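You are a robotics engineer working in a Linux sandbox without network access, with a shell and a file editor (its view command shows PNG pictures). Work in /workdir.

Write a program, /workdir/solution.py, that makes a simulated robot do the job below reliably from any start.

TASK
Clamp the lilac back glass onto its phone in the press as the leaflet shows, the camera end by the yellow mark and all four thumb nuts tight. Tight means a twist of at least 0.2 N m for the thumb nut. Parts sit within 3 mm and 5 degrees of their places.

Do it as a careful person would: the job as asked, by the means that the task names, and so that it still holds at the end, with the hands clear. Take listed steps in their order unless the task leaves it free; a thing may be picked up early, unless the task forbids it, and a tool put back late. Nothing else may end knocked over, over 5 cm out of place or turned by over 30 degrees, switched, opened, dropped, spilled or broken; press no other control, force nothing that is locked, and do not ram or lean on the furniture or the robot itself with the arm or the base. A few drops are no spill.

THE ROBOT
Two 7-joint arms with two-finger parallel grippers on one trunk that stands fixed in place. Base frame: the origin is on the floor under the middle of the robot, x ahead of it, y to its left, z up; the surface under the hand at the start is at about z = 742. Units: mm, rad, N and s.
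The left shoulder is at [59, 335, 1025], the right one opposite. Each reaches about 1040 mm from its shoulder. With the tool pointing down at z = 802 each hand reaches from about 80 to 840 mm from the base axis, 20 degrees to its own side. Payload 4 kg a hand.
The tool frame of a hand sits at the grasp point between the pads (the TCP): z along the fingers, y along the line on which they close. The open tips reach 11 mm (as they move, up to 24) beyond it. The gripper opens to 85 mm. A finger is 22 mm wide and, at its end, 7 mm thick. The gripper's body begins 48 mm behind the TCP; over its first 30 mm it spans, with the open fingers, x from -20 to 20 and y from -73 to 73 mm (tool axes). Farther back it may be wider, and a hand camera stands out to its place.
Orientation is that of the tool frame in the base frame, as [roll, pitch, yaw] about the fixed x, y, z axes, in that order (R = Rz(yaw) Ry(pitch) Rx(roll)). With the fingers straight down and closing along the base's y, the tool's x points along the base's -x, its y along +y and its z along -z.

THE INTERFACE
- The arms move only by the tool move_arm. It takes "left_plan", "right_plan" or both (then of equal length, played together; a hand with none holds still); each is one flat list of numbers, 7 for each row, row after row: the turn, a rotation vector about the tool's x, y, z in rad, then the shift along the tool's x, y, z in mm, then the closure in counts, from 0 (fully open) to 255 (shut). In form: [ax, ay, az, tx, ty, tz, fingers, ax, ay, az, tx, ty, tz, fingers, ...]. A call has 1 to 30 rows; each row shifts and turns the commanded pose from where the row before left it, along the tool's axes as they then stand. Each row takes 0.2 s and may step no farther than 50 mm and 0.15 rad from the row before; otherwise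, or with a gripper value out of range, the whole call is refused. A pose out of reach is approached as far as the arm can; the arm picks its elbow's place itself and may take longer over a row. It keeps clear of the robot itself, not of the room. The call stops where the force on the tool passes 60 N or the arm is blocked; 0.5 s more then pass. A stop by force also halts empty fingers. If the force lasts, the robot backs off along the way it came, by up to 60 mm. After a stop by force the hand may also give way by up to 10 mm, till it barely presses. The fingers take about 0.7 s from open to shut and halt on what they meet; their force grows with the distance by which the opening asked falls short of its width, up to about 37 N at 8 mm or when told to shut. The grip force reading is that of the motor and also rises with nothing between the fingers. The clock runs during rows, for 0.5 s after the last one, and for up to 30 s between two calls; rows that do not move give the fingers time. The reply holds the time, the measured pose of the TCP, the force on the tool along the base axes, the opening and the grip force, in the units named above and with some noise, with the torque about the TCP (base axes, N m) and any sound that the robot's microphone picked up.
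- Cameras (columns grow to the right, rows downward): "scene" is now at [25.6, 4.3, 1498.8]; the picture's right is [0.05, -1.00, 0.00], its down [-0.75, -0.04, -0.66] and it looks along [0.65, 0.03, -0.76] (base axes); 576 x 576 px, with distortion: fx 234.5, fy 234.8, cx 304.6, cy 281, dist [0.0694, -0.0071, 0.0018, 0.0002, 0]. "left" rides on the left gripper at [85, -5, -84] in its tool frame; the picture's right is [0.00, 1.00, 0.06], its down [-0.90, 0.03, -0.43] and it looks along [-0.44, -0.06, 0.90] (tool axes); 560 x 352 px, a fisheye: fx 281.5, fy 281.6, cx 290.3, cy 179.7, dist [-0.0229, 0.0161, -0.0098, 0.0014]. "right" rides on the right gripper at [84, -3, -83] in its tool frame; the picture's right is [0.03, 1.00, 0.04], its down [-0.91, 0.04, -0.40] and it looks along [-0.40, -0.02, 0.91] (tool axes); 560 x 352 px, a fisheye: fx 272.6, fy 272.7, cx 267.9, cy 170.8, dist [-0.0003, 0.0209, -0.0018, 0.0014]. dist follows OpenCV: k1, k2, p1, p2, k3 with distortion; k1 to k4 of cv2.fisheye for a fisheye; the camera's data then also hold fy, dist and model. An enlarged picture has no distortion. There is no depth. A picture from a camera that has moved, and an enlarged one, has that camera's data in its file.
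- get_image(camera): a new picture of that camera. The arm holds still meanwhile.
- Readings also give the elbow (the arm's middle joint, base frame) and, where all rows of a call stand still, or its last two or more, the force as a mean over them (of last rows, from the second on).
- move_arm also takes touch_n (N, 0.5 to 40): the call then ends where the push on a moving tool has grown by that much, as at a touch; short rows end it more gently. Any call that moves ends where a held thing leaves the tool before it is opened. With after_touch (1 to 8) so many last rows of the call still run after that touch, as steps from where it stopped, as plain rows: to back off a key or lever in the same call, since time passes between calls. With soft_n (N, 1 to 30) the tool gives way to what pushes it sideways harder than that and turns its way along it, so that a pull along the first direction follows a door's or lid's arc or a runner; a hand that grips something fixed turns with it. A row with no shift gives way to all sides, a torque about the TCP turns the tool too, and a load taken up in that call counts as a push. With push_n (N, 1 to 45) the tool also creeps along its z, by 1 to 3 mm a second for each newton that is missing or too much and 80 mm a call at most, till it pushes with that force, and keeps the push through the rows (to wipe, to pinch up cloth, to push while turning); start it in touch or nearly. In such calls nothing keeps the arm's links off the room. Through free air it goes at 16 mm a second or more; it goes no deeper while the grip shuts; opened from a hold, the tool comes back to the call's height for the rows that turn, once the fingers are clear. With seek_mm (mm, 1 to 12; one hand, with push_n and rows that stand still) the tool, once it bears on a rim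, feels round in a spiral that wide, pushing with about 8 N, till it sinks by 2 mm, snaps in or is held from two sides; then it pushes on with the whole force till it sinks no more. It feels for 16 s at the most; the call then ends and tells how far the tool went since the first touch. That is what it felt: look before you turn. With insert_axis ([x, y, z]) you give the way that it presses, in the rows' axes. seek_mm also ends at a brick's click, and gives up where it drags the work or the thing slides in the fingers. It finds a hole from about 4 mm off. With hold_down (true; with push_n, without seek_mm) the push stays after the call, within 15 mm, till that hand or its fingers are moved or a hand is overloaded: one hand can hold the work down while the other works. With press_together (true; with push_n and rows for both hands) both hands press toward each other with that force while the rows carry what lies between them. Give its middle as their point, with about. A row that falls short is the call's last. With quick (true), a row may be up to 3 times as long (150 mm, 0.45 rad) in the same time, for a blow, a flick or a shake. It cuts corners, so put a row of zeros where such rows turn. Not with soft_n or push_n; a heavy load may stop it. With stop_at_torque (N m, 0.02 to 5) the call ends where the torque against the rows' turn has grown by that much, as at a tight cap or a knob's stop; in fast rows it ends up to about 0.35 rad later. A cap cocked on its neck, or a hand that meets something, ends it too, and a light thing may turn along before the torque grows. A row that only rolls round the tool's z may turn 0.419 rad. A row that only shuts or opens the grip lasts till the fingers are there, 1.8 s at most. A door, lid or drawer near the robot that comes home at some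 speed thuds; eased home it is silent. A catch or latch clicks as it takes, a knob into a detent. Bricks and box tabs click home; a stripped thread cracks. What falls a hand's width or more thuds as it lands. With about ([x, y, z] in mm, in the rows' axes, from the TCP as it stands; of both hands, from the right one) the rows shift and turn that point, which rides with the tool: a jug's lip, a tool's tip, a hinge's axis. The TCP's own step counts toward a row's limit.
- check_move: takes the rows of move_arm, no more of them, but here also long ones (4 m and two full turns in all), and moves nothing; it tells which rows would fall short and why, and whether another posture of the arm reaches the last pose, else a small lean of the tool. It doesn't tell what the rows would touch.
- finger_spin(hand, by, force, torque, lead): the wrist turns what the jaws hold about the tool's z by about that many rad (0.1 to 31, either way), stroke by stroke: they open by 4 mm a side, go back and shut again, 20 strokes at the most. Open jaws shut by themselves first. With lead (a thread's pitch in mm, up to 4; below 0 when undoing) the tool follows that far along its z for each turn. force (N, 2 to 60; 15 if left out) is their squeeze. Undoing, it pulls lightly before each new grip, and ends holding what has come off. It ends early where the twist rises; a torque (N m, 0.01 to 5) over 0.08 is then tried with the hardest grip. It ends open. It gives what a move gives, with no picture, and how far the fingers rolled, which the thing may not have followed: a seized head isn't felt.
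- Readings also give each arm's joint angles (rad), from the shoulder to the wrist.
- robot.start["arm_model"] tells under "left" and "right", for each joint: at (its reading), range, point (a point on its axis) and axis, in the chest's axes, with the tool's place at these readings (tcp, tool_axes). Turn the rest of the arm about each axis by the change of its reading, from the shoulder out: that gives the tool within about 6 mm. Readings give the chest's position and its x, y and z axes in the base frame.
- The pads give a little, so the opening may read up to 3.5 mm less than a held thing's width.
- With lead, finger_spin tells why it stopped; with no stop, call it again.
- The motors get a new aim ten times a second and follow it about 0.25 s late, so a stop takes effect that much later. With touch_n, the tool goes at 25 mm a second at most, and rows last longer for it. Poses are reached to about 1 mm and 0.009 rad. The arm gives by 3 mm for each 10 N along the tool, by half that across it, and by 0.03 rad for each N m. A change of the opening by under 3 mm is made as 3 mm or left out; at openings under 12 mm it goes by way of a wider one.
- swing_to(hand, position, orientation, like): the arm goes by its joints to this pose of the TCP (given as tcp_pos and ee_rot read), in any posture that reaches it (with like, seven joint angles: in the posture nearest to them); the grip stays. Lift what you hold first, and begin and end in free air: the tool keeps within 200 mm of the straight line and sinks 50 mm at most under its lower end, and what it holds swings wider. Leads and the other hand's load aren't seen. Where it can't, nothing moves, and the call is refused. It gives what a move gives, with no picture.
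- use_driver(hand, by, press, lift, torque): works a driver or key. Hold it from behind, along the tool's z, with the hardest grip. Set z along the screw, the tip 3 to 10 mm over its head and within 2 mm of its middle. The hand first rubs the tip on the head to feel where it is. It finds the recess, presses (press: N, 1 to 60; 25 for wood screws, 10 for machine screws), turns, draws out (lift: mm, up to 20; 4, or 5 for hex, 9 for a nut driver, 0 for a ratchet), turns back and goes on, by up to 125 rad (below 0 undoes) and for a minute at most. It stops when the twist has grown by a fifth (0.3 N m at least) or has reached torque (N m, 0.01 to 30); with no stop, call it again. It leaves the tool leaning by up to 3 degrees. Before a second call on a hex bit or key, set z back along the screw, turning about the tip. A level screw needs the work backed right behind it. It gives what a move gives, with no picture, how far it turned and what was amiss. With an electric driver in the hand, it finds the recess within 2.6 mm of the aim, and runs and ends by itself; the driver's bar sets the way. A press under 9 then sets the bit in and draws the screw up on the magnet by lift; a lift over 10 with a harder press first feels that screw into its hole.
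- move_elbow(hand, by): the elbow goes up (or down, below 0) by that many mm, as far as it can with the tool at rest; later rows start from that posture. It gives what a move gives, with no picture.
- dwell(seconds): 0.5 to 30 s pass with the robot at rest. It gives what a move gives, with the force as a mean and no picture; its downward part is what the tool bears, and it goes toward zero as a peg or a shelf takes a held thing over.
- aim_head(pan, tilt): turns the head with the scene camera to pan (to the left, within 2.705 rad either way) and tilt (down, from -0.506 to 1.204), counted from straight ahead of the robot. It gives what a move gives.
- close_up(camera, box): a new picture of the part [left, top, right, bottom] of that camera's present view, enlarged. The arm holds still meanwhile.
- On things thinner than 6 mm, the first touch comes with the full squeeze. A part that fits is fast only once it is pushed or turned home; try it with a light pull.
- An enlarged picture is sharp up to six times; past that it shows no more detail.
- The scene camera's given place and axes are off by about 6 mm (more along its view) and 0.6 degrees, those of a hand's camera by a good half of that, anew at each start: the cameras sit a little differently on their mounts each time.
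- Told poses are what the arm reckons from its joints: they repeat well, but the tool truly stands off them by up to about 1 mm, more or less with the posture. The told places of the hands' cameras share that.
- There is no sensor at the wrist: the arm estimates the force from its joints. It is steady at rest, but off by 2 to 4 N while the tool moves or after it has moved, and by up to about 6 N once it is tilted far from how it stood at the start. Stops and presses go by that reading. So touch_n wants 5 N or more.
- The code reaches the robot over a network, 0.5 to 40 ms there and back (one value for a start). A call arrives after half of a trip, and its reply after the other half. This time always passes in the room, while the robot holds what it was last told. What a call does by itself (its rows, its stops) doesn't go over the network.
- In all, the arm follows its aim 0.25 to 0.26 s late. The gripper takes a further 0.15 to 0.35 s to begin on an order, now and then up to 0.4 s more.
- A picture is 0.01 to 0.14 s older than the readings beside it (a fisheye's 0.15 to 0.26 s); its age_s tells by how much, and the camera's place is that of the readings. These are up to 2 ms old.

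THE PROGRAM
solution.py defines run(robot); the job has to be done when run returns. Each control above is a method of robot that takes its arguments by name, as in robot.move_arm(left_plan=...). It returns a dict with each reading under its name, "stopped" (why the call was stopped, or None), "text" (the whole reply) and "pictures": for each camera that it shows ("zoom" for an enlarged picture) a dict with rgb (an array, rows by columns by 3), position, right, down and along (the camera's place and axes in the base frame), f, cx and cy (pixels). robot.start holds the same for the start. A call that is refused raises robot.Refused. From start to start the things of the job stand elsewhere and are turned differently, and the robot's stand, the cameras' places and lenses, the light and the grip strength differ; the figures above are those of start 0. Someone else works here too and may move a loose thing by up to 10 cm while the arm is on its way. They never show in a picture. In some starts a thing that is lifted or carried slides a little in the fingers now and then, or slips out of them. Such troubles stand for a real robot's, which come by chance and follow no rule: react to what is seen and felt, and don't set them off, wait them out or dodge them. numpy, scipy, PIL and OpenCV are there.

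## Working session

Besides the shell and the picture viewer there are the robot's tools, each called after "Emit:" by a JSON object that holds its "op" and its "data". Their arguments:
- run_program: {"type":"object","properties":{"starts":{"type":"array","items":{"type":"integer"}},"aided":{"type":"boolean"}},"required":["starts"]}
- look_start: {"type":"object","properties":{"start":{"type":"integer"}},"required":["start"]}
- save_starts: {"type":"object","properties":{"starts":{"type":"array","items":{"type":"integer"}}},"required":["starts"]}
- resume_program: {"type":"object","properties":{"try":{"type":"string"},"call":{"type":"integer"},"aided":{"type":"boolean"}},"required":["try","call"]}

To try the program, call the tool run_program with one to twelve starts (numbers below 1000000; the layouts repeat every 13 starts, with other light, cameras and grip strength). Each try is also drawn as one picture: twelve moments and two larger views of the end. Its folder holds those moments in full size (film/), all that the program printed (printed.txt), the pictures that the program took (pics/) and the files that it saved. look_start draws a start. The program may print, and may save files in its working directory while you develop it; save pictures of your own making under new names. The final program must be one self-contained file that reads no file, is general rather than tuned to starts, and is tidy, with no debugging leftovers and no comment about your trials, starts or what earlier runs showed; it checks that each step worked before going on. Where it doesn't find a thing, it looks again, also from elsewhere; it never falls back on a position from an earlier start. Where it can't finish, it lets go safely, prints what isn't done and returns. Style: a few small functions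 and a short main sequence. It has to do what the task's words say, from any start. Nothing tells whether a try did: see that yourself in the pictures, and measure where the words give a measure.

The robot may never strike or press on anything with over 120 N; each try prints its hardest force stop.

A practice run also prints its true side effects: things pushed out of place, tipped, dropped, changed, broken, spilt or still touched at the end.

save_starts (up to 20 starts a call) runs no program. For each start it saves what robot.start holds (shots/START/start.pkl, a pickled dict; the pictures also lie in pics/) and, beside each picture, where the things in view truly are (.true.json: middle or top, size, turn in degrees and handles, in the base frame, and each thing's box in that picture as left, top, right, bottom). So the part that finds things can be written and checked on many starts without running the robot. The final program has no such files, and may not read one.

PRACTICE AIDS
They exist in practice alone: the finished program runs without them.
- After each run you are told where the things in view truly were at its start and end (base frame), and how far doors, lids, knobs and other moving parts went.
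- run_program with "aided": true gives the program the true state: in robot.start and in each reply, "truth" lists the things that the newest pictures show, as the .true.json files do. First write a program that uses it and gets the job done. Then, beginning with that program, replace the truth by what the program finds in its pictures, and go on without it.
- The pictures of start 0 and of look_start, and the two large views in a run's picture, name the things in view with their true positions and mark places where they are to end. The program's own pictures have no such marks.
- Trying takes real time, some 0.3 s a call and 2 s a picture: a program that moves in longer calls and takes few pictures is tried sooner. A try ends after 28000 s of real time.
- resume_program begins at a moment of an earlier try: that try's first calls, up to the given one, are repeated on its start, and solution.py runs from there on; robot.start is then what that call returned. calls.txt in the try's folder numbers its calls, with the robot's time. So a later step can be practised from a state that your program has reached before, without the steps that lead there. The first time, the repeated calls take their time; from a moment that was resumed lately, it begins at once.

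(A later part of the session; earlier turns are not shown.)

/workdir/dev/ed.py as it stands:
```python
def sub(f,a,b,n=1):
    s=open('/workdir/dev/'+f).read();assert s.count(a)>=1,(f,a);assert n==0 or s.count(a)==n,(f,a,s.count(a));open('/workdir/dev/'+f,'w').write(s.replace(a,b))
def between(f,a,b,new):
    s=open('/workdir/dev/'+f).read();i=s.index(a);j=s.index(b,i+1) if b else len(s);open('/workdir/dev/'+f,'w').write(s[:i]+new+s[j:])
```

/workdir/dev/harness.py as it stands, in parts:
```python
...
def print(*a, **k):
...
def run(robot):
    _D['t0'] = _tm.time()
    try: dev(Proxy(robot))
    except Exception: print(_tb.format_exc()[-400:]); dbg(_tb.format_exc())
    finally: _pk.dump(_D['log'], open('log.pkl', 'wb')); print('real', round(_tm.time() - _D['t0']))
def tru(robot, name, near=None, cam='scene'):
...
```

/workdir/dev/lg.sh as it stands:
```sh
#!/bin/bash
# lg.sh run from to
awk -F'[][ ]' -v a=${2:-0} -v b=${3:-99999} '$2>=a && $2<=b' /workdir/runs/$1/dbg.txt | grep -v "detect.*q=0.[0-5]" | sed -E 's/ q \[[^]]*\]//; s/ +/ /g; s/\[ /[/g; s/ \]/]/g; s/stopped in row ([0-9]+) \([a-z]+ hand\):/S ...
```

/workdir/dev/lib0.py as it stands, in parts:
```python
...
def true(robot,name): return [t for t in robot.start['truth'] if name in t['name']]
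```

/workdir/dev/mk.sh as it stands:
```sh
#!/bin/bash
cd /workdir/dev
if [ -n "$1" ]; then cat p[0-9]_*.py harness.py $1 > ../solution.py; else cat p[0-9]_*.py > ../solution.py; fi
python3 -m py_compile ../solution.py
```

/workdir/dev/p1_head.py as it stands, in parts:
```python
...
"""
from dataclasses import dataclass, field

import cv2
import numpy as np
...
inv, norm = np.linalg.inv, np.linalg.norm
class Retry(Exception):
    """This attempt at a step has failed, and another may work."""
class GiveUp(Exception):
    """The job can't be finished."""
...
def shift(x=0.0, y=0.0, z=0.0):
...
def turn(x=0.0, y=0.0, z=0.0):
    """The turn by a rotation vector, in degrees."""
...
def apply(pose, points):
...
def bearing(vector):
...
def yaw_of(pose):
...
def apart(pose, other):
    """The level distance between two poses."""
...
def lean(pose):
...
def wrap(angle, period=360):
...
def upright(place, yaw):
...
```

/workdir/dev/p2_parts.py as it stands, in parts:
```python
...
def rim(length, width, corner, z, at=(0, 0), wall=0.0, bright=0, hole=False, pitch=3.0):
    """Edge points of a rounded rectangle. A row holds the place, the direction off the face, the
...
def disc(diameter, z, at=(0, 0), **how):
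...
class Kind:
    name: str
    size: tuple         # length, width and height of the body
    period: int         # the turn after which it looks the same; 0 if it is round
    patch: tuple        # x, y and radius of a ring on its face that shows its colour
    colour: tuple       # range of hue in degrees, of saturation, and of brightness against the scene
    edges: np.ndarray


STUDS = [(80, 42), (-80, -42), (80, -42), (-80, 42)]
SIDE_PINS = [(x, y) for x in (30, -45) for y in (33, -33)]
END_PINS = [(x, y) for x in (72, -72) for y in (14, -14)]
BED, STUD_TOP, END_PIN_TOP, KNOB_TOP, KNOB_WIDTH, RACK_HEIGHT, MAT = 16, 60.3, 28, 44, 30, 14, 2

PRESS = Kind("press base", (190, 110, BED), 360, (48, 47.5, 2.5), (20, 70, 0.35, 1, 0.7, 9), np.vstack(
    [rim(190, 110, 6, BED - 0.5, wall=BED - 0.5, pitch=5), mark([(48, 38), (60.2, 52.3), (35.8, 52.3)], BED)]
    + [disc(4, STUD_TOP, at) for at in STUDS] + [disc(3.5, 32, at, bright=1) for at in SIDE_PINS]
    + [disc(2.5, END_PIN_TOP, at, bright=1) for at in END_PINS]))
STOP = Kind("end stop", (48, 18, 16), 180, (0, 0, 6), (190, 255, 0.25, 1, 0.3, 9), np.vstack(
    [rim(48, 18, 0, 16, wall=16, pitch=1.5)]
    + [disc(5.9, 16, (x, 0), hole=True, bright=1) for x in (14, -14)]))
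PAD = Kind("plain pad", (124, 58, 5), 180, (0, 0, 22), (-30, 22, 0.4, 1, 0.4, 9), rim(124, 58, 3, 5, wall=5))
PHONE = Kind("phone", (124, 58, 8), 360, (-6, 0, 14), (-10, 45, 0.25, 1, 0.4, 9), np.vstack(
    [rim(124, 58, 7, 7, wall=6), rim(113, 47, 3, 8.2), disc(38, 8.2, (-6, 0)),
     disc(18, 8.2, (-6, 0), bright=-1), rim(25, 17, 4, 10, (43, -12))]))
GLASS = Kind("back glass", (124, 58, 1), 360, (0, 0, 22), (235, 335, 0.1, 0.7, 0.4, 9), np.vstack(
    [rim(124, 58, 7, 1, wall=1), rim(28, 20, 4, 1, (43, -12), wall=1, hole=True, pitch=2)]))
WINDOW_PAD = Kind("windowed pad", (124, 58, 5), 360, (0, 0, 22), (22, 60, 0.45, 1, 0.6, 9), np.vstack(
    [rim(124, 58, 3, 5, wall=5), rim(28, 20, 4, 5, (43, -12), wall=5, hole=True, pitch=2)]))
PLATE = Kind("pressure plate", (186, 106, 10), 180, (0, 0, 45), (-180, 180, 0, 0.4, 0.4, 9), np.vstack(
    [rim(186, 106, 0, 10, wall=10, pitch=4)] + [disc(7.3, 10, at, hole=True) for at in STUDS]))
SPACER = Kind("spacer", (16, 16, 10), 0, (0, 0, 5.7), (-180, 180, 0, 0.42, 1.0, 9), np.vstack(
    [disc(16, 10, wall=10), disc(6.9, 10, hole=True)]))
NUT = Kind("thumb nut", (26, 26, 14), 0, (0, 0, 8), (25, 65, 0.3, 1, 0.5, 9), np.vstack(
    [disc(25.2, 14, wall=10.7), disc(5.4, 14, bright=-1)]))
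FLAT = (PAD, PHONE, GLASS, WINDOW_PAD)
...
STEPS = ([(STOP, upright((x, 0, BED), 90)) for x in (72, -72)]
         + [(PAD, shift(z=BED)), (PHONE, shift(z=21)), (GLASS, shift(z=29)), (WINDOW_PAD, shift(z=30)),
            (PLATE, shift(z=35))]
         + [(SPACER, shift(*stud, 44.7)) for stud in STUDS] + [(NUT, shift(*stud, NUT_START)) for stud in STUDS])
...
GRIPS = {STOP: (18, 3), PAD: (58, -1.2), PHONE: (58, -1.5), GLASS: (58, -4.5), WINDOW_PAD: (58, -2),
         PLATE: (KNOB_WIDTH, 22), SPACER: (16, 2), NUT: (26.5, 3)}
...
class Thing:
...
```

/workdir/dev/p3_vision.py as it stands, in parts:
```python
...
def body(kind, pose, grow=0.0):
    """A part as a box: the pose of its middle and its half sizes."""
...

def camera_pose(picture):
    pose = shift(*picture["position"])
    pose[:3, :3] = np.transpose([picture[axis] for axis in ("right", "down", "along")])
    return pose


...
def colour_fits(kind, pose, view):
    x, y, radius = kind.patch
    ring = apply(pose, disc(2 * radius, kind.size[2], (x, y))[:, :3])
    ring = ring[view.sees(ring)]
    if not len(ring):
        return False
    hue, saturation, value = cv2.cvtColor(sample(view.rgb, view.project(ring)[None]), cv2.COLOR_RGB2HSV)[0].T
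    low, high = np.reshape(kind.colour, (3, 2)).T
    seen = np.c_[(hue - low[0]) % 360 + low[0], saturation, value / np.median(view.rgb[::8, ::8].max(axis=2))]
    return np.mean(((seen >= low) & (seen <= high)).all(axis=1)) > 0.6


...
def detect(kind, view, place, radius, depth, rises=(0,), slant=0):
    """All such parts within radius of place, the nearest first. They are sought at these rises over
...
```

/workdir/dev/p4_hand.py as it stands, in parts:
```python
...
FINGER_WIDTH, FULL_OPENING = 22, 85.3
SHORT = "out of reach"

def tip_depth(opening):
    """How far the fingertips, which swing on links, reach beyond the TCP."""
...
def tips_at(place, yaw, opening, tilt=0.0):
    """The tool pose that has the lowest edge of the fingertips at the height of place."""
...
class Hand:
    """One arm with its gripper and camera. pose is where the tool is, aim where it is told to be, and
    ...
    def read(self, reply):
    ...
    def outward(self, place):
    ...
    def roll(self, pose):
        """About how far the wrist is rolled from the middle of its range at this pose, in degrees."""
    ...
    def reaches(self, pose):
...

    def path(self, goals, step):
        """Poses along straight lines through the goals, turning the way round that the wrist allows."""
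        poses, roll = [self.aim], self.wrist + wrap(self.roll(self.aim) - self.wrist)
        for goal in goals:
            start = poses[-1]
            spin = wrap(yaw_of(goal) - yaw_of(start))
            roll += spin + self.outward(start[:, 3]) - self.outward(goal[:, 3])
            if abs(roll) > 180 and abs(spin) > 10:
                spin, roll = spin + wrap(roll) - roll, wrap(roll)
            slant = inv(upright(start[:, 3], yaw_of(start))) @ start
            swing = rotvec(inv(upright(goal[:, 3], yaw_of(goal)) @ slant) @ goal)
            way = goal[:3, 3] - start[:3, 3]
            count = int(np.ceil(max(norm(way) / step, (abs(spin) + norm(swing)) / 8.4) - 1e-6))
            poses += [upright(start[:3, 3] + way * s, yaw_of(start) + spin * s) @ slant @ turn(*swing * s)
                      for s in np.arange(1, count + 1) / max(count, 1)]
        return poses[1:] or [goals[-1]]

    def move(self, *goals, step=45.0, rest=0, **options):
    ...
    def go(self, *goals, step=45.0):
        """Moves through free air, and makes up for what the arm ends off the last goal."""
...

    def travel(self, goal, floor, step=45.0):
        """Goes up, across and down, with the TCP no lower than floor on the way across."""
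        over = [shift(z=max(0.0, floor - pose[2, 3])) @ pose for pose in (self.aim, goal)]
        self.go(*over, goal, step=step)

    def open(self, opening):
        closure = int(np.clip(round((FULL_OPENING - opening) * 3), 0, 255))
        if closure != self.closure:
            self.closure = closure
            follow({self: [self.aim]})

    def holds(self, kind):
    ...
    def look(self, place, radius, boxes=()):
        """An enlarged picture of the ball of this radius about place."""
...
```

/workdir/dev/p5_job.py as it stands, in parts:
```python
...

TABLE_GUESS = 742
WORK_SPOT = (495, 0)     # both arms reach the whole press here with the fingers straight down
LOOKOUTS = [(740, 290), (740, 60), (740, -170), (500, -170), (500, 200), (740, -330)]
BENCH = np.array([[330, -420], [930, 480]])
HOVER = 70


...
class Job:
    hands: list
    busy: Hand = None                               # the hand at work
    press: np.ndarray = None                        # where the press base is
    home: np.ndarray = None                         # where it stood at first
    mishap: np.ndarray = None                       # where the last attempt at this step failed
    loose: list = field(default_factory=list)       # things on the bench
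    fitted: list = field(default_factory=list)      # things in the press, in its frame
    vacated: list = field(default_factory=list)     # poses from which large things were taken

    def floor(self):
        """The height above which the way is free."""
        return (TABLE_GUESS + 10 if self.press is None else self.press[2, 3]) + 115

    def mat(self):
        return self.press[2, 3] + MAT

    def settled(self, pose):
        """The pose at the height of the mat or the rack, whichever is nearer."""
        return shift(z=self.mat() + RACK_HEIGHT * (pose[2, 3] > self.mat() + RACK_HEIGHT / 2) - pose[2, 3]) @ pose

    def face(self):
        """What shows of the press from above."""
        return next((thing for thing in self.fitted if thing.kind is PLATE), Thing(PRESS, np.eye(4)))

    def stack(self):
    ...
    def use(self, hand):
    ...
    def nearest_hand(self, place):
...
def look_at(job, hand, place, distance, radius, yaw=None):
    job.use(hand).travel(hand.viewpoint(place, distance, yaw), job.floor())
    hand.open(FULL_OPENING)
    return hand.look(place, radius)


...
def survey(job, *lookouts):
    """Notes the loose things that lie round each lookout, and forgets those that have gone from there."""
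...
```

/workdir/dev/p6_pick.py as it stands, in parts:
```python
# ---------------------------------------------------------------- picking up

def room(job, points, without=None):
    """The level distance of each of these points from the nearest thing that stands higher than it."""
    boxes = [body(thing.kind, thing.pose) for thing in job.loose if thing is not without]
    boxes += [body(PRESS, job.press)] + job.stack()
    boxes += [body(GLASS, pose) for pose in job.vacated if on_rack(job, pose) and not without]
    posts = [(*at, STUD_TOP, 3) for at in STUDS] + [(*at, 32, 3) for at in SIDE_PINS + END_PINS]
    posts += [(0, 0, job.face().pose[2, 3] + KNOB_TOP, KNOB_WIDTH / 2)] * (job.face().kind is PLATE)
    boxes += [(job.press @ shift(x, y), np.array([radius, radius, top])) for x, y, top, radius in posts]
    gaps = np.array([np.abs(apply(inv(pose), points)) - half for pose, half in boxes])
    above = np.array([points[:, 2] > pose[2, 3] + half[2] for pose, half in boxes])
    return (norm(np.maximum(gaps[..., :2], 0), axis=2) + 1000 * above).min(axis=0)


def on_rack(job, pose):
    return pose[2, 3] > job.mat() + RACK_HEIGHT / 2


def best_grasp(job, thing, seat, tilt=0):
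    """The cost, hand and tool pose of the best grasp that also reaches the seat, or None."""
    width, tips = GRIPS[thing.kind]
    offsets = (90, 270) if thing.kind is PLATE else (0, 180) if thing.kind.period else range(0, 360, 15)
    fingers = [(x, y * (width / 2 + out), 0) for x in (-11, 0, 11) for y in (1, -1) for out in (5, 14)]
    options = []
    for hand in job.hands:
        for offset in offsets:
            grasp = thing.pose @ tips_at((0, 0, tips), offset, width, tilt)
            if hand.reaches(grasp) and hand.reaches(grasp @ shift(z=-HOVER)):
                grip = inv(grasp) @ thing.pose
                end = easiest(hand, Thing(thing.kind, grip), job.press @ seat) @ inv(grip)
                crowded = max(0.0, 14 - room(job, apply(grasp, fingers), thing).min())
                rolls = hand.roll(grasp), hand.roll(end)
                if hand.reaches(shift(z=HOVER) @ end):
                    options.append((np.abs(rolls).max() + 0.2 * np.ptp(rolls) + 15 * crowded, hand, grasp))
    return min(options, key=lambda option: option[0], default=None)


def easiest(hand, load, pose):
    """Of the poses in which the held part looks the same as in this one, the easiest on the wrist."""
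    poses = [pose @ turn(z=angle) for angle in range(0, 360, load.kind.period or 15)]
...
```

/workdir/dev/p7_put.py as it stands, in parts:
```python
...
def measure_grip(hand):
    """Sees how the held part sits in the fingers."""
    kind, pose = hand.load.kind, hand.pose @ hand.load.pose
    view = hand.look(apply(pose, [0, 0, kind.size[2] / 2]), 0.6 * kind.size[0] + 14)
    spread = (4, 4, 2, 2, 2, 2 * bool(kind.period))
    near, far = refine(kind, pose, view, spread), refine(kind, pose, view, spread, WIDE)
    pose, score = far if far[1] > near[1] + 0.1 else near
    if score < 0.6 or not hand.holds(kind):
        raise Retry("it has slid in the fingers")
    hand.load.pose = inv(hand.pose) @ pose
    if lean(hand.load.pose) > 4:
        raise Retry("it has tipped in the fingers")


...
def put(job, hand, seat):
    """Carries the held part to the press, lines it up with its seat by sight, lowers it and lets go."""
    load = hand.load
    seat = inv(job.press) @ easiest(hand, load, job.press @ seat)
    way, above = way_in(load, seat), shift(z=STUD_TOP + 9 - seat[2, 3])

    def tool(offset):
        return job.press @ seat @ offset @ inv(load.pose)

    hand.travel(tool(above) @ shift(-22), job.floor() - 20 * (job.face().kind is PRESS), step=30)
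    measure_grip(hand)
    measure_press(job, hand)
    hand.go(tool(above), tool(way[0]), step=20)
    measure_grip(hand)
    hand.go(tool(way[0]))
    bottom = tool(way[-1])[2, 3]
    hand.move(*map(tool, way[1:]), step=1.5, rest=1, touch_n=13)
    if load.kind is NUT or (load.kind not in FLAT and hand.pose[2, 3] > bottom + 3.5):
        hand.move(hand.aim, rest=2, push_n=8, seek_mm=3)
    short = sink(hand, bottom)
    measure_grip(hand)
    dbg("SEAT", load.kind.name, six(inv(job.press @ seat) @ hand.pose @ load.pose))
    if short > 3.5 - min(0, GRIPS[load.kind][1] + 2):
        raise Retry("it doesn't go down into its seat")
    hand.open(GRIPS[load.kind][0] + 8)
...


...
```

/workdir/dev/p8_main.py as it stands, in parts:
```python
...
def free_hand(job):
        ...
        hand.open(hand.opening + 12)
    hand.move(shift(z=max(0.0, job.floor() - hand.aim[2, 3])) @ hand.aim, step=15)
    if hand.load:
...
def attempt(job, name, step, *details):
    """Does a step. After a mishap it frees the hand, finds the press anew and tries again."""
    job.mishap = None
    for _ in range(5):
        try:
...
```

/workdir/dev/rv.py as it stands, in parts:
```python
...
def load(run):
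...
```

View /workdir/view/m.png

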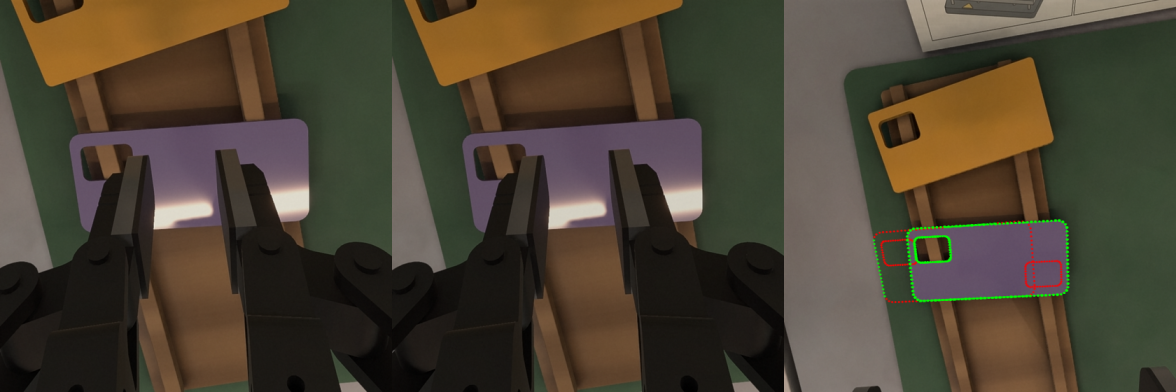

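```bash
cd /workdir/dev && cat > e9.py <<'EOF'
def dev(robot):
    job=Job([Hand(robot,s) for s in('left','right')])
    h=job.hands[0]
    for name,top,way,F in (('plain',5,(0,60,0),6),('plain',5,(0,-50,0),15),('phone',8,(-25,0,0),6),('glass',1,(-25,0,0),6),('windowed',5,(-30,0,0),6)):
        p=tru(robot,name)
        yaw=wrap(yaw_of(p)+90,180)
        for tilt in range(0,55,3):
            s=tips_at(apply(p,[0,0,top]),yaw,36,tilt)
            if h.reaches(shift(15)@s) and h.reaches(shift(*way)@s): break
        h.open(36)
        h.travel(s@shift(z=-15),880)
        h.move(shift(z=-3)@s,step=3,touch_n=6)
        d=F/3.3
        h.move(shift(z=-d)@s,rest=2)
        h.move(shift(*way)@shift(z=-d)@s,step=6)
        h.move(h.aim@shift(z=-60))
        q=tru(robot,name); print(name,F,tilt,(q-p)[:3,3],yaw_of(q)-yaw_of(p))
EOF
./mk.sh e9.py
```

```text
(no output)
```

Emit:
{"op": "run_program", "data": {"starts": [0], "aided": true}}

```text
start 0: the program ran to its end; ended at 49 s after 38 calls; force stops 0; side effects: none; picture: runs/019_start0/film.png
truly, at the start (base frame, mm): press base middle [658.0, 58.0, 774.0], turned -87.0 degrees; plain silicone pad middle [849.0, 109.0, 747.0], turned -103.0 degrees; freshly glued phone middle [666.0, 295.0, 763.0], turned 93.0 degrees; lilac back glass middle [754.0, 295.0, 759.0], turned 75.0 degrees; windowed silicone pad middle [852.0, 288.0, 761.0], turned 95.0 degrees; pressure plate middle [825.0, -114.0, 766.0], turned -79.0 degrees; end stop middle [646.0, 187.0, 752.0], turned -83.0 degrees; end stop middle [642.0, -199.0, 752.0], turned -131.0 degrees; nylon spacer middle [699.0, -105.0, 749.0], turned -90.0 degrees; nylon spacer middle [737.0, -137.0, 749.0], turned -109.0 degrees; nylon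 spacer middle [727.0, -215.0, 749.0], turned -104.0 degrees; nylon spacer middle [748.0, 180.0, 749.0], turned -91.0 degrees; thumb nut middle [604.0, -123.0, 751.0], turned -88.0 degrees; thumb nut middle [712.0, -181.0, 751.0], turned -116.0 degrees; thumb nut middle [612.0, -235.0, 751.0], turned -99.0 degrees; thumb nut middle [650.0, -76.0, 751.0], turned -123.0 degrees
truly, at the end (base frame, mm): press base middle [658.0, 58.0, 774.0], turned -87.0 degrees; plain silicone pad middle [775.0, 97.0, 747.0], turned -104.0 degrees; freshly glued phone middle [642.0, 296.0, 763.0], turned 93.0 degrees; lilac back glass middle [731.0, 294.0, 759.0], turned 75.0 degrees; windowed silicone pad middle [822.0, 290.0, 761.0], turned 96.0 degrees; pressure plate middle [825.0, -114.0, 766.0], turned -79.0 degrees; end stop middle [646.0, 187.0, 752.0], turned -83.0 degrees; end stop middle [642.0, -199.0, 752.0], turned -131.0 degrees; nylon spacer middle [699.0, -105.0, 749.0], turned -90.0 degrees; nylon spacer middle [737.0, -137.0, 749.0], turned -109.0 degrees; nylon spacer middle [727.0, -215.0, 749.0], turned -104.0 degrees; nylon spacer middle [748.0, 180.0, 749.0], turned -91.0 degrees; thumb nut middle [604.0, -123.0, 751.0], turned -88.0 degrees; thumb nut middle [712.0, -181.0, 751.0], turned -116.0 degrees; thumb nut middle [612.0, -235.0, 751.0], turned -99.0 degrees; thumb nut middle [650.0, -76.0, 751.0], turned -123.0 degrees
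plain 6 21 [-75. -12.   0.] -1.0
plain 15 9 [1. 0. 0.] 0.0
phone 6 0 [-24.   1.   0.] 0.0
glass 6 0 [-23.  -1.   0.] 0.0
windowed 6 15 [-30.   2.   0.] 1.0000000000000142
real 42
```

Emit:
{"op": "save_starts", "data": {"starts": [13,14,15,16,17,18,19,20,21,22,23,24,25,26,27,28,29,30,31,32]}}

```text
shots/13: start.pkl, pics/000_scene.true.json, pics/000_right.true.json, pics/000_left.true.json
shots/14: start.pkl, pics/000_scene.true.json, pics/000_right.true.json, pics/000_left.true.json
shots/15: start.pkl, pics/000_scene.true.json, pics/000_right.true.json, pics/000_left.true.json
shots/16: start.pkl, pics/000_scene.true.json, pics/000_right.true.json, pics/000_left.true.json
shots/17: start.pkl, pics/000_scene.true.json, pics/000_right.true.json, pics/000_left.true.json
shots/18: start.pkl, pics/000_scene.true.json, pics/000_right.true.json, pics/000_left.true.json
shots/19: start.pkl, pics/000_scene.true.json, pics/000_right.true.json, pics/000_left.true.json
shots/20: start.pkl, pics/000_scene.true.json, pics/000_right.true.json, pics/000_left.true.json
shots/21: start.pkl, pics/000_scene.true.json, pics/000_right.true.json, pics/000_left.true.json
shots/22: start.pkl, pics/000_scene.true.json, pics/000_right.true.json, pics/000_left.true.json
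shots/23: start.pkl, pics/000_scene.true.json, pics/000_right.true.json, pics/000_left.true.json
shots/24: start.pkl, pics/000_scene.true.json, pics/000_right.true.json, pics/000_left.true.json
shots/25: start.pkl, pics/000_scene.true.json, pics/000_right.true.json, pics/000_left.true.json
shots/26: start.pkl, pics/000_scene.true.json, pics/000_right.true.json, pics/000_left.true.json
shots/27: start.pkl, pics/000_scene.true.json, pics/000_right.true.json, pics/000_left.true.json
shots/28: start.pkl, pics/000_scene.true.json, pics/000_right.true.json, pics/000_left.true.json
shots/29: start.pkl, pics/000_scene.true.json, pics/000_right.true.json, pics/000_left.true.json
shots/30: start.pkl, pics/000_scene.true.json, pics/000_right.true.json, pics/000_left.true.json
shots/31: start.pkl, pics/000_scene.true.json, pics/000_right.true.json, pics/000_left.true.json
shots/32: start.pkl, pics/000_scene.true.json, pics/000_right.true.json, pics/000_left.true.json
```

```bash
cd /workdir/dev && ./lg.sh 019_start0 0 16 150; python3 - <<'EOF'
import json,numpy as np
def L(s):
    d=json.load(open(f'/workdir/shots/{s}/pics/000_scene.true.json'))
    return d if isinstance(d,list) else d.get('things',d)
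for s in range(13,33):
    a,b=L(s),L(s%13)
    A={}
    for t in a: A.setdefault(t['name'],[]).append(t)
    d=max(min(np.hypot(*(np.array(t['centre'][:2])-u['centre'][:2])) for u in A.get(t['name'],[t])) for t in b if 'spacer' not in t['name'] and 'nut' not in t['name'] and 'stop' not in t['name'])
    print(s,len(a),len(b),round(d),max(t.get('tilt',0) for t in a),end=' | ')
EOF
```

```text
[1 0s] TRUE plain silicone pad [849.0,109.0,747.0] [744.0,749.0] -103.0 0 {}
[2 1s] l [408. 212.6 1090.4] [-179.9 0.1 180.] w 36.0 0.0 F [-0.1,-0.2,0.1] Tz 0.0 
[3 8s] l [835.1 112.7 787.6] [-180. -20.8 -13.] w 36.0 0.1 F [-1.2,-2.0,-2.1] Tz 0.2 
[4 9s] l [835.4 112.5 788.5] [-180. -20.8 -13.] w 36.0 0.0 F [-1.2,-1.8,-2.2] Tz 0.19 
[5 10s] l [840.7 112. 771.2] [-180. -20.8 -13.] w 36.0 0.1 F [0.3,-1.1,-1.3] Tz -0.02 t6
[6 11s] l [841. 110.9 772.7] [-180. -20.8 -13.] w 36.0 0.0 F [-0.2,-3.0,-1.3] Tz -0.1 
[7 14s] l [840. 170.8 772.7] [179.9 -20.8 -13.] w 36.0 0.0 F [-2.4,-1.4,-1.7] Tz -0.13 
[8 15s] l [818.7 176.3 828.7] [-180. -20.9 -13.] w 36.0 0.0 F [0.8,-1.3,-2.5] Tz -0.16 
[9 15s] TRUE plain silicone pad [774.0,97.0,747.0] [744.0,749.0] -104.0 0 {}
[9 15s] PRINT plain 6 21 [-75. -12. 0.] -1.0
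[10 15s] TRUE plain silicone pad [774.0,97.0,747.0] [744.0,749.0] -104.0 0 {}
[11 17s] l [767.5 98.5 787.7] [-179.9 -9. -13.8] w 36.0 0.1 F [-1.0,-0.2,0.2] Tz -0.19 
[12 19s] l [770.4 97.6 774.4] [180. -9.1 -13.8] w 36.0 0.7 F [-1.2,0.8,3.0] Tz -0.01 t6
[13 20s] l [770.4 97.6 774.4] [180. -9. -13.8] w 36.0 0.4 F [-3.2,1.7,5.7] Tz -0.04 
[14 22s] l [770.6 52.6 774.] [-179.4 -9. -13.6] w 36.7 2.8 F [-3.6,5.1,4.8] Tz 0.0 
[15 23s] l [761.1 49.7 829.] [-179.9 -9.1 -13.8] w 36.0 0.1 F [-1.5,-0.4,-3.3] Tz -0.18 
[16 23s] TRUE plain silicone pad [775.0,97.0,747.0] [744.0,749.0] -104.0 0 {}
[16 23s] PRINT plain 15 9 [1. 0. 0.] 0.0
13 16 16 0 0 | 14 16 16 0 0 | 15 16 16 1 0 | 16 16 16 0 0 | 17 16 16 0 0 | 18 16 16 0 0 | 19 16 16 0 0 | 20 16 16 0 0 | 21 16 16 0 0 | 22 16 16 0 0 | 23 16 16 0 0 | 24 16 16 0 0 | 25 16 16 0 0 | 26 16 16 0 0 | 27 16 16 0 0 | 28 16 16 1 0 | 29 16 16 0 0 | 30 16 16 1 0 | 31 16 16 0 0 | 32 16 16 1 0 | 
```

```bash
cd /workdir/dev && cat > /tmp/e.py <<'EOF'
import sys; sys.path.insert(0,'/workdir/dev')
from ed import *
# colour patches as point sets
sub('p2_parts.py','''    patch: tuple        # x, y and radius of a ring on its face that shows its colour''','''    patch: np.ndarray   # points on its face that show its colour''')
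sub('p2_parts.py','360, (48, 47.5, 2.5), (20, 70','360, disc(5, BED, (48, 47.5)), (20, 70')
sub('p2_parts.py','180, (0, 0, 6), (190','180, disc(12, 16), (190')
sub('p2_parts.py','''180, (0, 0, 22), (-30, 22, 0.4, 1, 0.4, 9), rim(124, 58, 3, 5, wall=5))''','''180, rim(100, 44, 9, 5), (-30, 22, 0.4, 1, 0.4, 9),
           rim(124, 58, 3, 5, wall=5))''')
sub('p2_parts.py','360, (-6, 0, 14), (-10','360, disc(28, 8, (-6, 0)), (-10')
sub('p2_parts.py','360, (0, 0, 22), (235','360, rim(80, 44, 9, 1, (-15, 0)), (235')
sub('p2_parts.py','360, (0, 0, 22), (22, 60','360, rim(80, 44, 9, 5, (-15, 0)), (22, 60')
sub('p2_parts.py','180, (0, 0, 45), (-180','180, disc(90, 10), (-180')
sub('p2_parts.py','0, (0, 0, 5.7), (-180','0, disc(11.4, 10), (-180')
sub('p2_parts.py','0, (0, 0, 8), (25','0, disc(16, 14), (25')
sub('p3_vision.py','''    x, y, radius = kind.patch
    ring = apply(pose, disc(2 * radius, kind.size[2], (x, y))[:, :3])
''','''    ring = apply(pose, kind.patch[:, :3])
''')
sub('p3_vision.py','.all(axis=1)) > 0.6','.all(axis=1)) > 0.5')
sub('p3_vision.py','''def camera_pose(''','''def footprint(kind, pose):
    """Points all over the underside of a part."""
    x, y = np.meshgrid(*[np.linspace(-size / 2, size / 2, size // 14 + 2) for size in kind.size[:2]])
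    return apply(pose, np.c_[x.ravel(), y.ravel(), np.zeros(x.size)])


def camera_pose(''')
between('p4_hand.py','    def travel(','    def open(','''    def lifted(self, pose, floor):
        """The pose raised till the fingertips and the load are no lower than floor."""
        lowest = footprint(self.load.kind, pose @ self.load.pose)[:, 2].min() if self.load else np.inf
        return shift(z=max(0.0, floor - min(lowest, pose[2, 3] - tip_depth(11)))) @ pose

    def travel(self, goal, floor, step=45.0):
        """Goes up, across and down."""
        self.go(self.lifted(self.aim, floor), self.lifted(goal, floor), goal, step=step)

''')
between('p5_job.py','    def floor(','    def mat(','''    def floor(self):
        """The height above which the way is free."""
        return (TABLE_GUESS + 30 if self.press is None else self.press[2, 3]) + (92 if self.face().kind is PLATE else 76)

''')
sub('p5_job.py','''    vacated: list = field(default_factory=list)     # poses from which large things were taken
''','''    rack: list = field(default_factory=list)        # poses at which things were taken from the rack
    failed: list = field(default_factory=list)      # tool poses that have been tried in vain at this step
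''')
between('p5_job.py','    def settled(','    def face(','''    def on_rack(self, pose):
        return pose[2, 3] > self.mat() + RACK_HEIGHT / 2 and apart(pose, self.press) > 170

''')
open('/workdir/dev/p6_pick.py','w').write('''# ---------------------------------------------------------------- picking up

LEAN_LIMIT = 25     # how far the tool may lean while it puts a part in


def room(job, points, without=None):
    """The least level distance of these points from anything that stands higher than they do."""
    boxes = [body(thing.kind, thing.pose) for thing in job.loose if thing is not without]
    boxes += [body(PRESS, job.press)] + job.stack() + [body(GLASS, shift(z=-7) @ pose) for pose in job.rack]
    posts = [(*at, STUD_TOP, 3) for at in STUDS] + [(*at, 32, 3) for at in SIDE_PINS + END_PINS]
    posts += [(0, 0, job.face().pose[2, 3] + KNOB_TOP, KNOB_WIDTH / 2)] * (job.face().kind is PLATE)
    boxes += [(job.press @ shift(x, y), (radius, radius, top)) for x, y, top, radius in posts]
    poses, halves = map(np.array, zip(*boxes))
    local = (points - poses[:, None, :3, 3]) @ poses[:, :3, :3]
    gaps = norm(np.maximum(np.abs(local) - halves[:, None], 0)[..., :2], axis=2)
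    return gaps[local[..., 2] <= halves[:, 2:]].min(initial=99)


def fingers(pose, opening):
    """Points round the two fingers, a little above their tips."""
    return apply(pose, [(x, side * (opening / 2 + out), tip_depth(opening) - 1)
                        for x in (-11, 0, 11) for side in (1, -1) for out in (-2, 7)])


def wide(kind):
    """The opening with which the fingers pass a part."""
    return GRIPS[kind][0] + (14 if kind.size[0] > 100 else 9)


def tried(job, pose):
    return sum(apart(pose, other) < 8 and abs(wrap(yaw_of(pose) - yaw_of(other), 180)) < 25 for other in job.failed)


def easiest(hand, load, pose):
    """Of the poses in which the held part looks the same as in this one, the easiest on the wrist."""
    period = load.kind.period or 1
    return pose @ turn(z=-period * round(hand.roll(pose @ inv(load.pose)) / period))


def serves(job, hand, load, seat):
    """Whether a part that is held like this can go into its seat."""
    end = easiest(hand, load, job.press @ seat) @ inv(load.pose)
    return lean(end) < LEAN_LIMIT and hand.reaches(shift(z=HOVER) @ end)


def grasps(job, thing, pose, seat):
    """The ways to take a thing that lies at this pose, each as its cost, the hand and the tool pose."""
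    kind = thing.kind
    width, tips = GRIPS[kind]
    yaws = (90, 270) if kind is PLATE else (0, 180) if kind.period else range(0, 360, 15)
    for hand, yaw, along in product(job.hands, yaws, (0, -12, 12) if kind in FLAT else (0,)):
        tilted = (pose @ tips_at((along, 0, tips), yaw, width, tilt) for tilt in range(0, 1 if kind in FLAT else 50, 4))
        grasp = next(filter(hand.approaches, tilted), None)
        if grasp is None:
            continue
        load, gap = Thing(kind, inv(grasp) @ pose), room(job, fingers(grasp, wide(kind)), thing)
        rolls = hand.roll(grasp), hand.roll(easiest(hand, load, job.press @ seat) @ inv(load.pose))
        cost = np.abs(rolls).max() + 0.2 * np.ptp(rolls) + 15 * max(0, 14 - gap) + 12 * lean(load.pose) + 3 * abs(along)
        if kind not in FLAT or (gap > 1 and not tried(job, grasp)):
            yield cost + 200 * (gap < 1) + 300 * tried(job, grasp) + 300 * (not serves(job, hand, load, seat)), hand, grasp


def confirm(job, hand, thing, pose):
    """Looks at a loose thing again from just above a tool pose. Gives that pose corrected."""
    job.use(hand).travel(pose @ shift(z=-HOVER), job.floor())
    hand.open(FULL_OPENING)
    view, place = hand.look(thing.pose[:, 3], thing.kind.size[0] / 2 + 30), thing.pose[:3, 3].copy()
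    if not thing.stray:
        place[2] = job.mat() + RACK_HEIGHT * job.on_rack(thing.pose)
    found = detect(thing.kind, view, place, 25, 6 if thing.stray else 0.1, slant=10 * thing.stray)
    job.loose.remove(thing)
    if not found:
        raise Retry("it is no longer where it was")
    spin = yaw_of(thing.pose) - yaw_of(found[0])
    before, thing.pose = thing.pose, found[0] @ turn(z=spin - wrap(spin, 180) * bool(thing.kind.period))
    return thing.pose @ inv(before) @ pose


def grip(job, hand, thing, grasp):
    """Brings the fingers down beside the thing, takes it and lifts it."""
    kind = thing.kind
    hand.open(wide(kind))
    hand.go(grasp @ shift(z=-(30 if kind is PLATE else 20)))
    job.failed.append(grasp)
    if hand.move(grasp, step=5, touch_n=9) and hand.pose[2, 3] > grasp[2, 3] + 3:
        raise Retry("the fingers met something beside it")
    held = inv(hand.pose) @ thing.pose
    hand.open(GRIPS[kind][0] - 9)
    if not hand.holds(kind):
        raise Retry("it isn't between the fingers")
    job.failed.pop()
    hand.load = Thing(kind, shift(y=-held[1, 3]) @ held)
    job.rack += [thing.pose] * (kind in FLAT and job.on_rack(thing.pose) and not thing.stray)
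    hand.move(shift(z=4) @ hand.aim, shift(z=4) @ hand.aim @ shift(z=-26), step=13)


def pusher(job, thing, heading):
    """The hand, tool pose and opening for sliding a flat part toward heading: the fingertips go on top
    of the glass, and behind the edge of the others."""
    hand = job.nearest_hand(thing.pose[:, 3])
    side = 90 if thing.kind is GLASS else 90 * round((heading + 180 - yaw_of(thing.pose)) / 90)
    behind, opening = (thing.kind.size[1] / 2 + 17, 44) if side % 180 else (thing.kind.size[0] / 2 + 17, 26)
    place = apply(thing.pose @ turn(z=side), (0 if thing.kind is GLASS else behind, 0, 0.8))
    yaw = hand.outward(place) + wrap(yaw_of(thing.pose) + side - hand.outward(place), 180)
    tilted = (tips_at(place, yaw, opening, tilt) for tilt in range(0, 55, 3))
    return hand, next(filter(hand.approaches, tilted), None), opening


def lanes(job, thing, seat):
    """The ways to slide a flat part till it can be taken, each as its cost and the shift."""
    rails = [bearing((pose - thing.pose)[:, 3]) for pose in job.rack[:1] if job.on_rack(thing.pose)]
    for heading in rails or range(0, 360, 15):
        hand, start, opening = pusher(job, thing, heading)
        if start is None:
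            continue
        cost = 3 * abs(wrap(heading - yaw_of(thing.pose), 90)) + 300 * tried(job, start)
        cost += 100 * max(0, 3 - room(job, fingers(start, opening), thing))
        for distance in range(10, 240, 10):
            way = apply(turn(z=heading), (distance, 0, 0))
            cost += 10 + 8 * max(0, 6 - room(job, footprint(thing.kind, shift(*way) @ thing.pose), thing))
            best = min((option[0] for option in grasps(job, thing, shift(*way) @ thing.pose, seat)), default=np.inf)
            yield cost + best + 80 * (room(job, footprint(thing.kind, shift(*way * (1 + 20 / distance)) @ thing.pose), thing) < 14), way * (1 + 20 / distance)


def slide(job, thing, way):
    """Slides a flat part over what it lies on, and looks where it has got to."""
    hand, start, opening = pusher(job, thing, bearing(way))
    job.failed.append(start)
    start = confirm(job, hand, thing, start)
    hand.open(opening)
    hand.go(start @ shift(z=-15))
    if thing.kind is GLASS:
        hand.move(start, step=3)
        hand.move(start, start, shift(*way) @ start, step=5, push_n=6)
    elif not hand.move(start, step=3, touch_n=8) or hand.pose[2, 3] < start[2, 3] + 2:
        hand.move(shift(*way) @ hand.aim, step=5, touch_n=15)
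        hand.move(shift(*-4 * way / norm(way)) @ hand.aim)
    hand.move(hand.aim @ shift(z=-HOVER))
    survey(job, thing.pose[:2, 3] + way[:2])


def take_at_edge(job, glass):
    """Slides the glass part way over the table's front edge, camera end last, and takes it there."""
    hand = job.nearest_hand(glass.pose[:, 3])
    width, tips = GRIPS[GLASS]
    probe = tips_at((TABLE_FRONT - 70, job.press[1, 3] + 185 * hand.sign, hand.table - 10), 0, width)
    job.use(hand).travel(shift(z=25) @ probe, job.floor())
    hand.open(width)
    if hand.move(probe, step=5, touch_n=8) or not hand.move(shift(140) @ probe, step=4, touch_n=7):
        raise Retry("the table's edge can't be felt")
    goal = upright((hand.pose[0, 3] + 20, probe[1, 3], hand.table), 0)
    hand.move(shift(-15) @ hand.aim)
    press = tips_at((16, 0, 1), 90, 18)
    press = min(press, press @ turn(z=180), key=lambda pose: abs(hand.roll(glass.pose @ pose)))
    start = confirm(job, hand, glass, glass.pose @ press)
    hand.open(18)
    hand.go(shift(z=12) @ start)
    hand.move(shift(z=-3) @ start, step=3, touch_n=6)
    aside = shift(0, goal[1, 3] - start[1, 3]) @ hand.aim
    hand.move(hand.aim, hand.aim, aside, shift(z=hand.aim[2, 3] - (goal @ press)[2, 3]) @ goal @ press, step=6, push_n=6)
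    job.loose.append(Thing(GLASS, goal, stray=True))
    glass = job.loose[-1]
    grip(job, hand, glass, confirm(job, hand, glass, goal @ tips_at((-25, 0, tips), 0, width)))
    return hand


def set_down(job, hand):
    """Puts what the hand holds on a free place within easy reach; the glass goes back on the rack."""
    load = hand.load
    spots = [upright((x, y, job.mat()), yaw_of(job.press)) for x in range(440, 700, 20) for y in range(-280, 281, 20)]
    spots = [easiest(hand, load, spot) @ inv(load.pose) for spot in (job.rack if load.kind is GLASS and job.rack else spots)]
    spots = [spot for spot in spots if hand.approaches(spot)]
    rest = min(spots, key=lambda spot: apart(spot, job.press) - 20 * min(30, room(job, footprint(load.kind, spot @ load.pose))))
    hand.travel(shift(z=12) @ rest, job.floor(), step=30)
    hand.move(shift(z=-3) @ rest, step=3, touch_n=9)
    hand.open(wide(load.kind))
    hand.load = None
    hand.move(hand.aim @ shift(z=-HOVER))
    job.loose.append(Thing(load.kind, rest @ load.pose))


def find(job, kind):
    for lookout in LOOKOUTS + [None]:
        things = [thing for thing in job.loose if thing.kind is kind]
        if things:
            return things
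        if lookout:
            survey(job, lookout)
    raise GiveUp(f"no {kind.name} is to be seen")


def pick(job, kind, seat):
    """Picks up a part of this kind so that it can go into its seat, if need be after moving it."""
    for _ in range(5):
        things = find(job, kind)
        options = [(*option, thing) for thing in things for option in grasps(job, thing, thing.pose, seat)]
        if kind is GLASS and things[0].pose[2, 3] < job.mat() + 5:
            return take_at_edge(job, things[0])
        if not options:
            slide(job, things[0], min(lanes(job, things[0], seat), key=lambda lane: lane[0])[1])
            continue
        _, hand, grasp, thing = min(options, key=lambda option: option[0])
        grip(job, hand, thing, confirm(job, hand, thing, grasp))
        if serves(job, hand, hand.load, seat):
            return hand
        set_down(job, hand)
    raise Retry("it stays out of reach")


''')
sub('p1_head.py','from dataclasses import dataclass, field\n','from dataclasses import dataclass, field\nfrom itertools import product\n')
sub('p4_hand.py','''    def path(self''','''    def approaches(self, pose):
        return self.reaches(shift(4) @ pose) and self.reaches(shift(4) @ pose @ shift(z=-HOVER))

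    def path(self''')
sub('p5_job.py','HOVER = 70\n','')
sub('p4_hand.py','SHORT = "out','HOVER = 70      # how far above a grasp the hand stops to look\nSHORT = "out')
sub('p5_job.py','TABLE_GUESS = 742','TABLE_GUESS, TABLE_FRONT = 742, 330')
sub('p7_put.py','''    if lean(hand.load.pose) > 4:''','''    if lean(hand.load.pose) > LEAN_LIMIT + 5:''')
sub('p7_put.py','job.floor() - 20 * (job.face().kind is PRESS)','job.floor()')
sub('p7_put.py','hand.travel(tool(above) @ shift(-22), ','hand.travel(shift(*apply(turn(z=yaw_of(tool(above))), (-22, 0, 0))) @ tool(above), ')
sub('p7_put.py','rest=2, push_n=8, seek_mm=3)','rest=2, push_n=8, seek_mm=3, insert_axis=(-hand.aim[2, :3]).tolist())')
sub('p8_main.py','hand.move(shift(z=max(0.0, job.floor() - hand.aim[2, 3])) @ hand.aim, step=15)','hand.move(hand.lifted(hand.aim, job.floor()), step=15)')
sub('p8_main.py','job.mishap = None\n','job.mishap, job.failed = None, []\n')
sub('harness.py','print(_tb.format_exc()[-400:])','print(_tb.format_exc()[-130:])')
EOF
python3 /tmp/e.py && ./mk.sh e8.py && grep -n "vacated\|on_rack(job" p*.py; python3 -m pyflakes ../solution.py 2>&1 | head; cat vis.py | head -30
```

```text
python3.13: No module named pyflakes
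import pickle,sys,time,glob
for f in('p1_head','p2_parts','p3_vision'): exec(open(f'/workdir/dev/{f}.py').read())
from mont import mont
np.set_printoptions(suppress=True,linewidth=170,precision=2)
def draw(view,items,crop=True,size=560):
    im=view.rgb[...,::-1].clip(0,255).astype(np.uint8).copy();lo=np.zeros(2);sc=size/im.shape[0]
    if crop and items:
        U=np.vstack([view.project(apply(p,k.edges[:,:3])) for k,p in items]).clip(0,559);w=max(np.ptp(U,axis=0).max()*1.35,40);lo=(U.min(0)+U.max(0))/2-w/2;sc=size/w
    im=cv2.warpAffine(im,np.array([[sc,0,-lo[0]*sc],[0,sc,-lo[1]*sc]]),(size,size),flags=cv2.INTER_CUBIC)
    for k,p in items:
        m=match_edges(k,p,view,1.);e=misses(m,p,view)
        for u,w,d in zip(view.project(apply(p,m[0][:,:3])),m[3],e):
            cv2.circle(im,tuple(np.rint((u-lo)*sc*16).astype(int).tolist()),14,(0,255,0) if w>0 and abs(d)<.45 else (0,0,255),-1,cv2.LINE_AA,4)
    return im
def six(p): return np.r_[p[:3,3],Rotation.from_matrix(p[:3,:3]).as_euler('xyz',degrees=True)]
def fingers(v):
    T=shift(*v['tcp']);T[:3,:3]=v['R'];w=v['w']
    return [(T@shift(0,s*(w/2+10),-15),np.array([13,11,28+(85-w)/6])) for s in(1,-1)]+[(T@shift(0,0,-60),np.array([20,73,35]))]
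```

```bash
cd /workdir/dev && cat > /tmp/e.py <<'EOF'
import sys; sys.path.insert(0,'/workdir/dev')
from ed import *
between('p6_pick.py','        for distance in range(10, 240, 10):','def slide','''        grips = [np.inf] * 2
        for distance in range(10, 260, 10):
            way = apply(turn(z=heading), (distance, 0, 0))
            pose = shift(*way) @ thing.pose
            cost += 5 + 8 * max(0, 6 - room(job, footprint(thing.kind, pose), thing))
            grips.append(min((option[0] for option in grasps(job, thing, pose, seat)), default=np.inf))
            yield cost + min(max(grips[-3:]), 1e4 - distance * 10), way


''')
EOF
python3 /tmp/e.py; cat > plan.py <<'EOF'
import pickle,json,glob,time,sys
for f in sorted(glob.glob('/workdir/dev/p[0-9]_*.py')): exec(open(f).read())
np.set_printoptions(suppress=True,precision=0)
class R: pass
def make(s):
    r=R();r.start=pickle.load(open(f'/workdir/shots/{s}/start.pkl','rb'))
    job=Job([Hand(r,x) for x in('left','right')])
    T=json.load(open(f'/workdir/shots/{s}/pics/000_scene.true.json'));T=T if isinstance(T,list) else T['things']
    for t in T:
        p=upright((*t['centre'][:2],t['foot_top_z'][0]),t['yaw'])
        k=[k for k in (PRESS,STOP,PAD,PHONE,GLASS,WINDOW_PAD,PLATE,SPACER,NUT) if all(w in t['name'].split() for w in k.name.split())][0]
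        if k is PRESS: job.home=p;job.press=upright((*WORK_SPOT,p[2,3]-2),90*np.sign(t['yaw']))
        else: job.loose.append(Thing(k,p))
    return job
if __name__=='__main__':
  for s in range(13):
    job=make(s);out=[];t0=time.time()
    for kind,seat in STEPS:
        things=[t for t in job.loose if t.kind is kind];o=kind.name.split()[0][:3]
        op=lambda:[(*x,t) for t in things for x in grasps(job,t,t.pose,seat)]
        if not op():
            c,w=min(lanes(job,things[0],seat),key=lambda l:l[0]);h,st,_=pusher(job,things[0],bearing(w));o+=f'<{bearing(-w):.0f},{norm(w):.0f},k{wrap(bearing(w)-yaw_of(things[0].pose),90):.0f}>';things[0].pose=shift(*w)@things[0].pose
        c,h,g,t=min(op(),key=lambda x:x[0]);gap=room(job,fingers(g,wide(kind)),t)
        sv=serves(job,h,Thing(kind,inv(g)@t.pose),seat)
        if lean(g)>1 or gap<8 or not sv or '<' in o: out.append(o+(f' t{lean(g):.0f}' if lean(g)>1 else '')+(f' gap{gap:.0f}' if gap<8 else '')+('' if sv else ' REGRASP'))
        job.rack+=[t.pose]*(kind in FLAT and bool(job.on_rack(t.pose)));job.loose.remove(t);job.fitted.append(Thing(kind,seat))
    print(s,f'{time.time()-t0:.0f}s','; '.join(out))
EOF
python3 plan.py
```

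```text
0 1s pla<15,150,k28>; win<-2,100,k-7>; pre t16
1 1s end t4; pla<15,130,k6>; win<1,120,k1>; pre t20; spa t4; spa t16
2 1s end t20; pla<15,120,k29>; win<6,100,k-10>; pre t28 REGRASP; spa t4
3 1s pla<30,120,k26>; win<-1,90,k-8>; pre t16
4 1s end t32 REGRASP; pla<-15,130,k3>; bac<2,40,k8>; win<2,140,k-6>; pre t16; spa t4
5 1s pla<-0,170,k26>; bac<-7,30,k9>; win<-10,130,k-0>; pre t8
6 1s pla<-0,140,k3>; win<-7,80,k9>; pre t24; thu t4; thu t4
7 1s end t8; pla<-30,160,k3>; bac<5,40,k-5>; win<5,140,k10>; pre t12
8 2s pla<-0,140,k-7>; bac<-22,30,k-15>; win<-20,130,k-15>; pre t16
9 1s pla<-0,170,k-8>; win<9,110,k-6>; pre t16
10 2s end<-0,60,k2>; pla<-15,140,k-6>; win<8,90,k-8>; pre t20; spa t4
11 1s end t8; pla<-15,140,k15>; win<-2,120,k-7>; pre t24; spa t4
12 2s pla<-15,160,k1>; bac<-7,30,k1>; win<-7,130,k10>; pre t12; thu t4
```

```bash
cd /workdir/dev && cat > /tmp/e.py <<'EOF'
import sys; sys.path.insert(0,'/workdir/dev')
from ed import *
between('p6_pick.py','    behind, opening = (thing','    yaw = hand.outward(place) + wrap','''    edge, depth = thing.kind.size[:2] if side % 180 else thing.kind.size[1::-1]
    place = apply(thing.pose @ turn(z=side), (0 if thing.kind is GLASS else depth / 2 + 17, 0, 0.8))
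    opening = 0.35 * edge
''')
EOF
python3 /tmp/e.py; ./mk.sh e8.py
```

```text
(no output)
```

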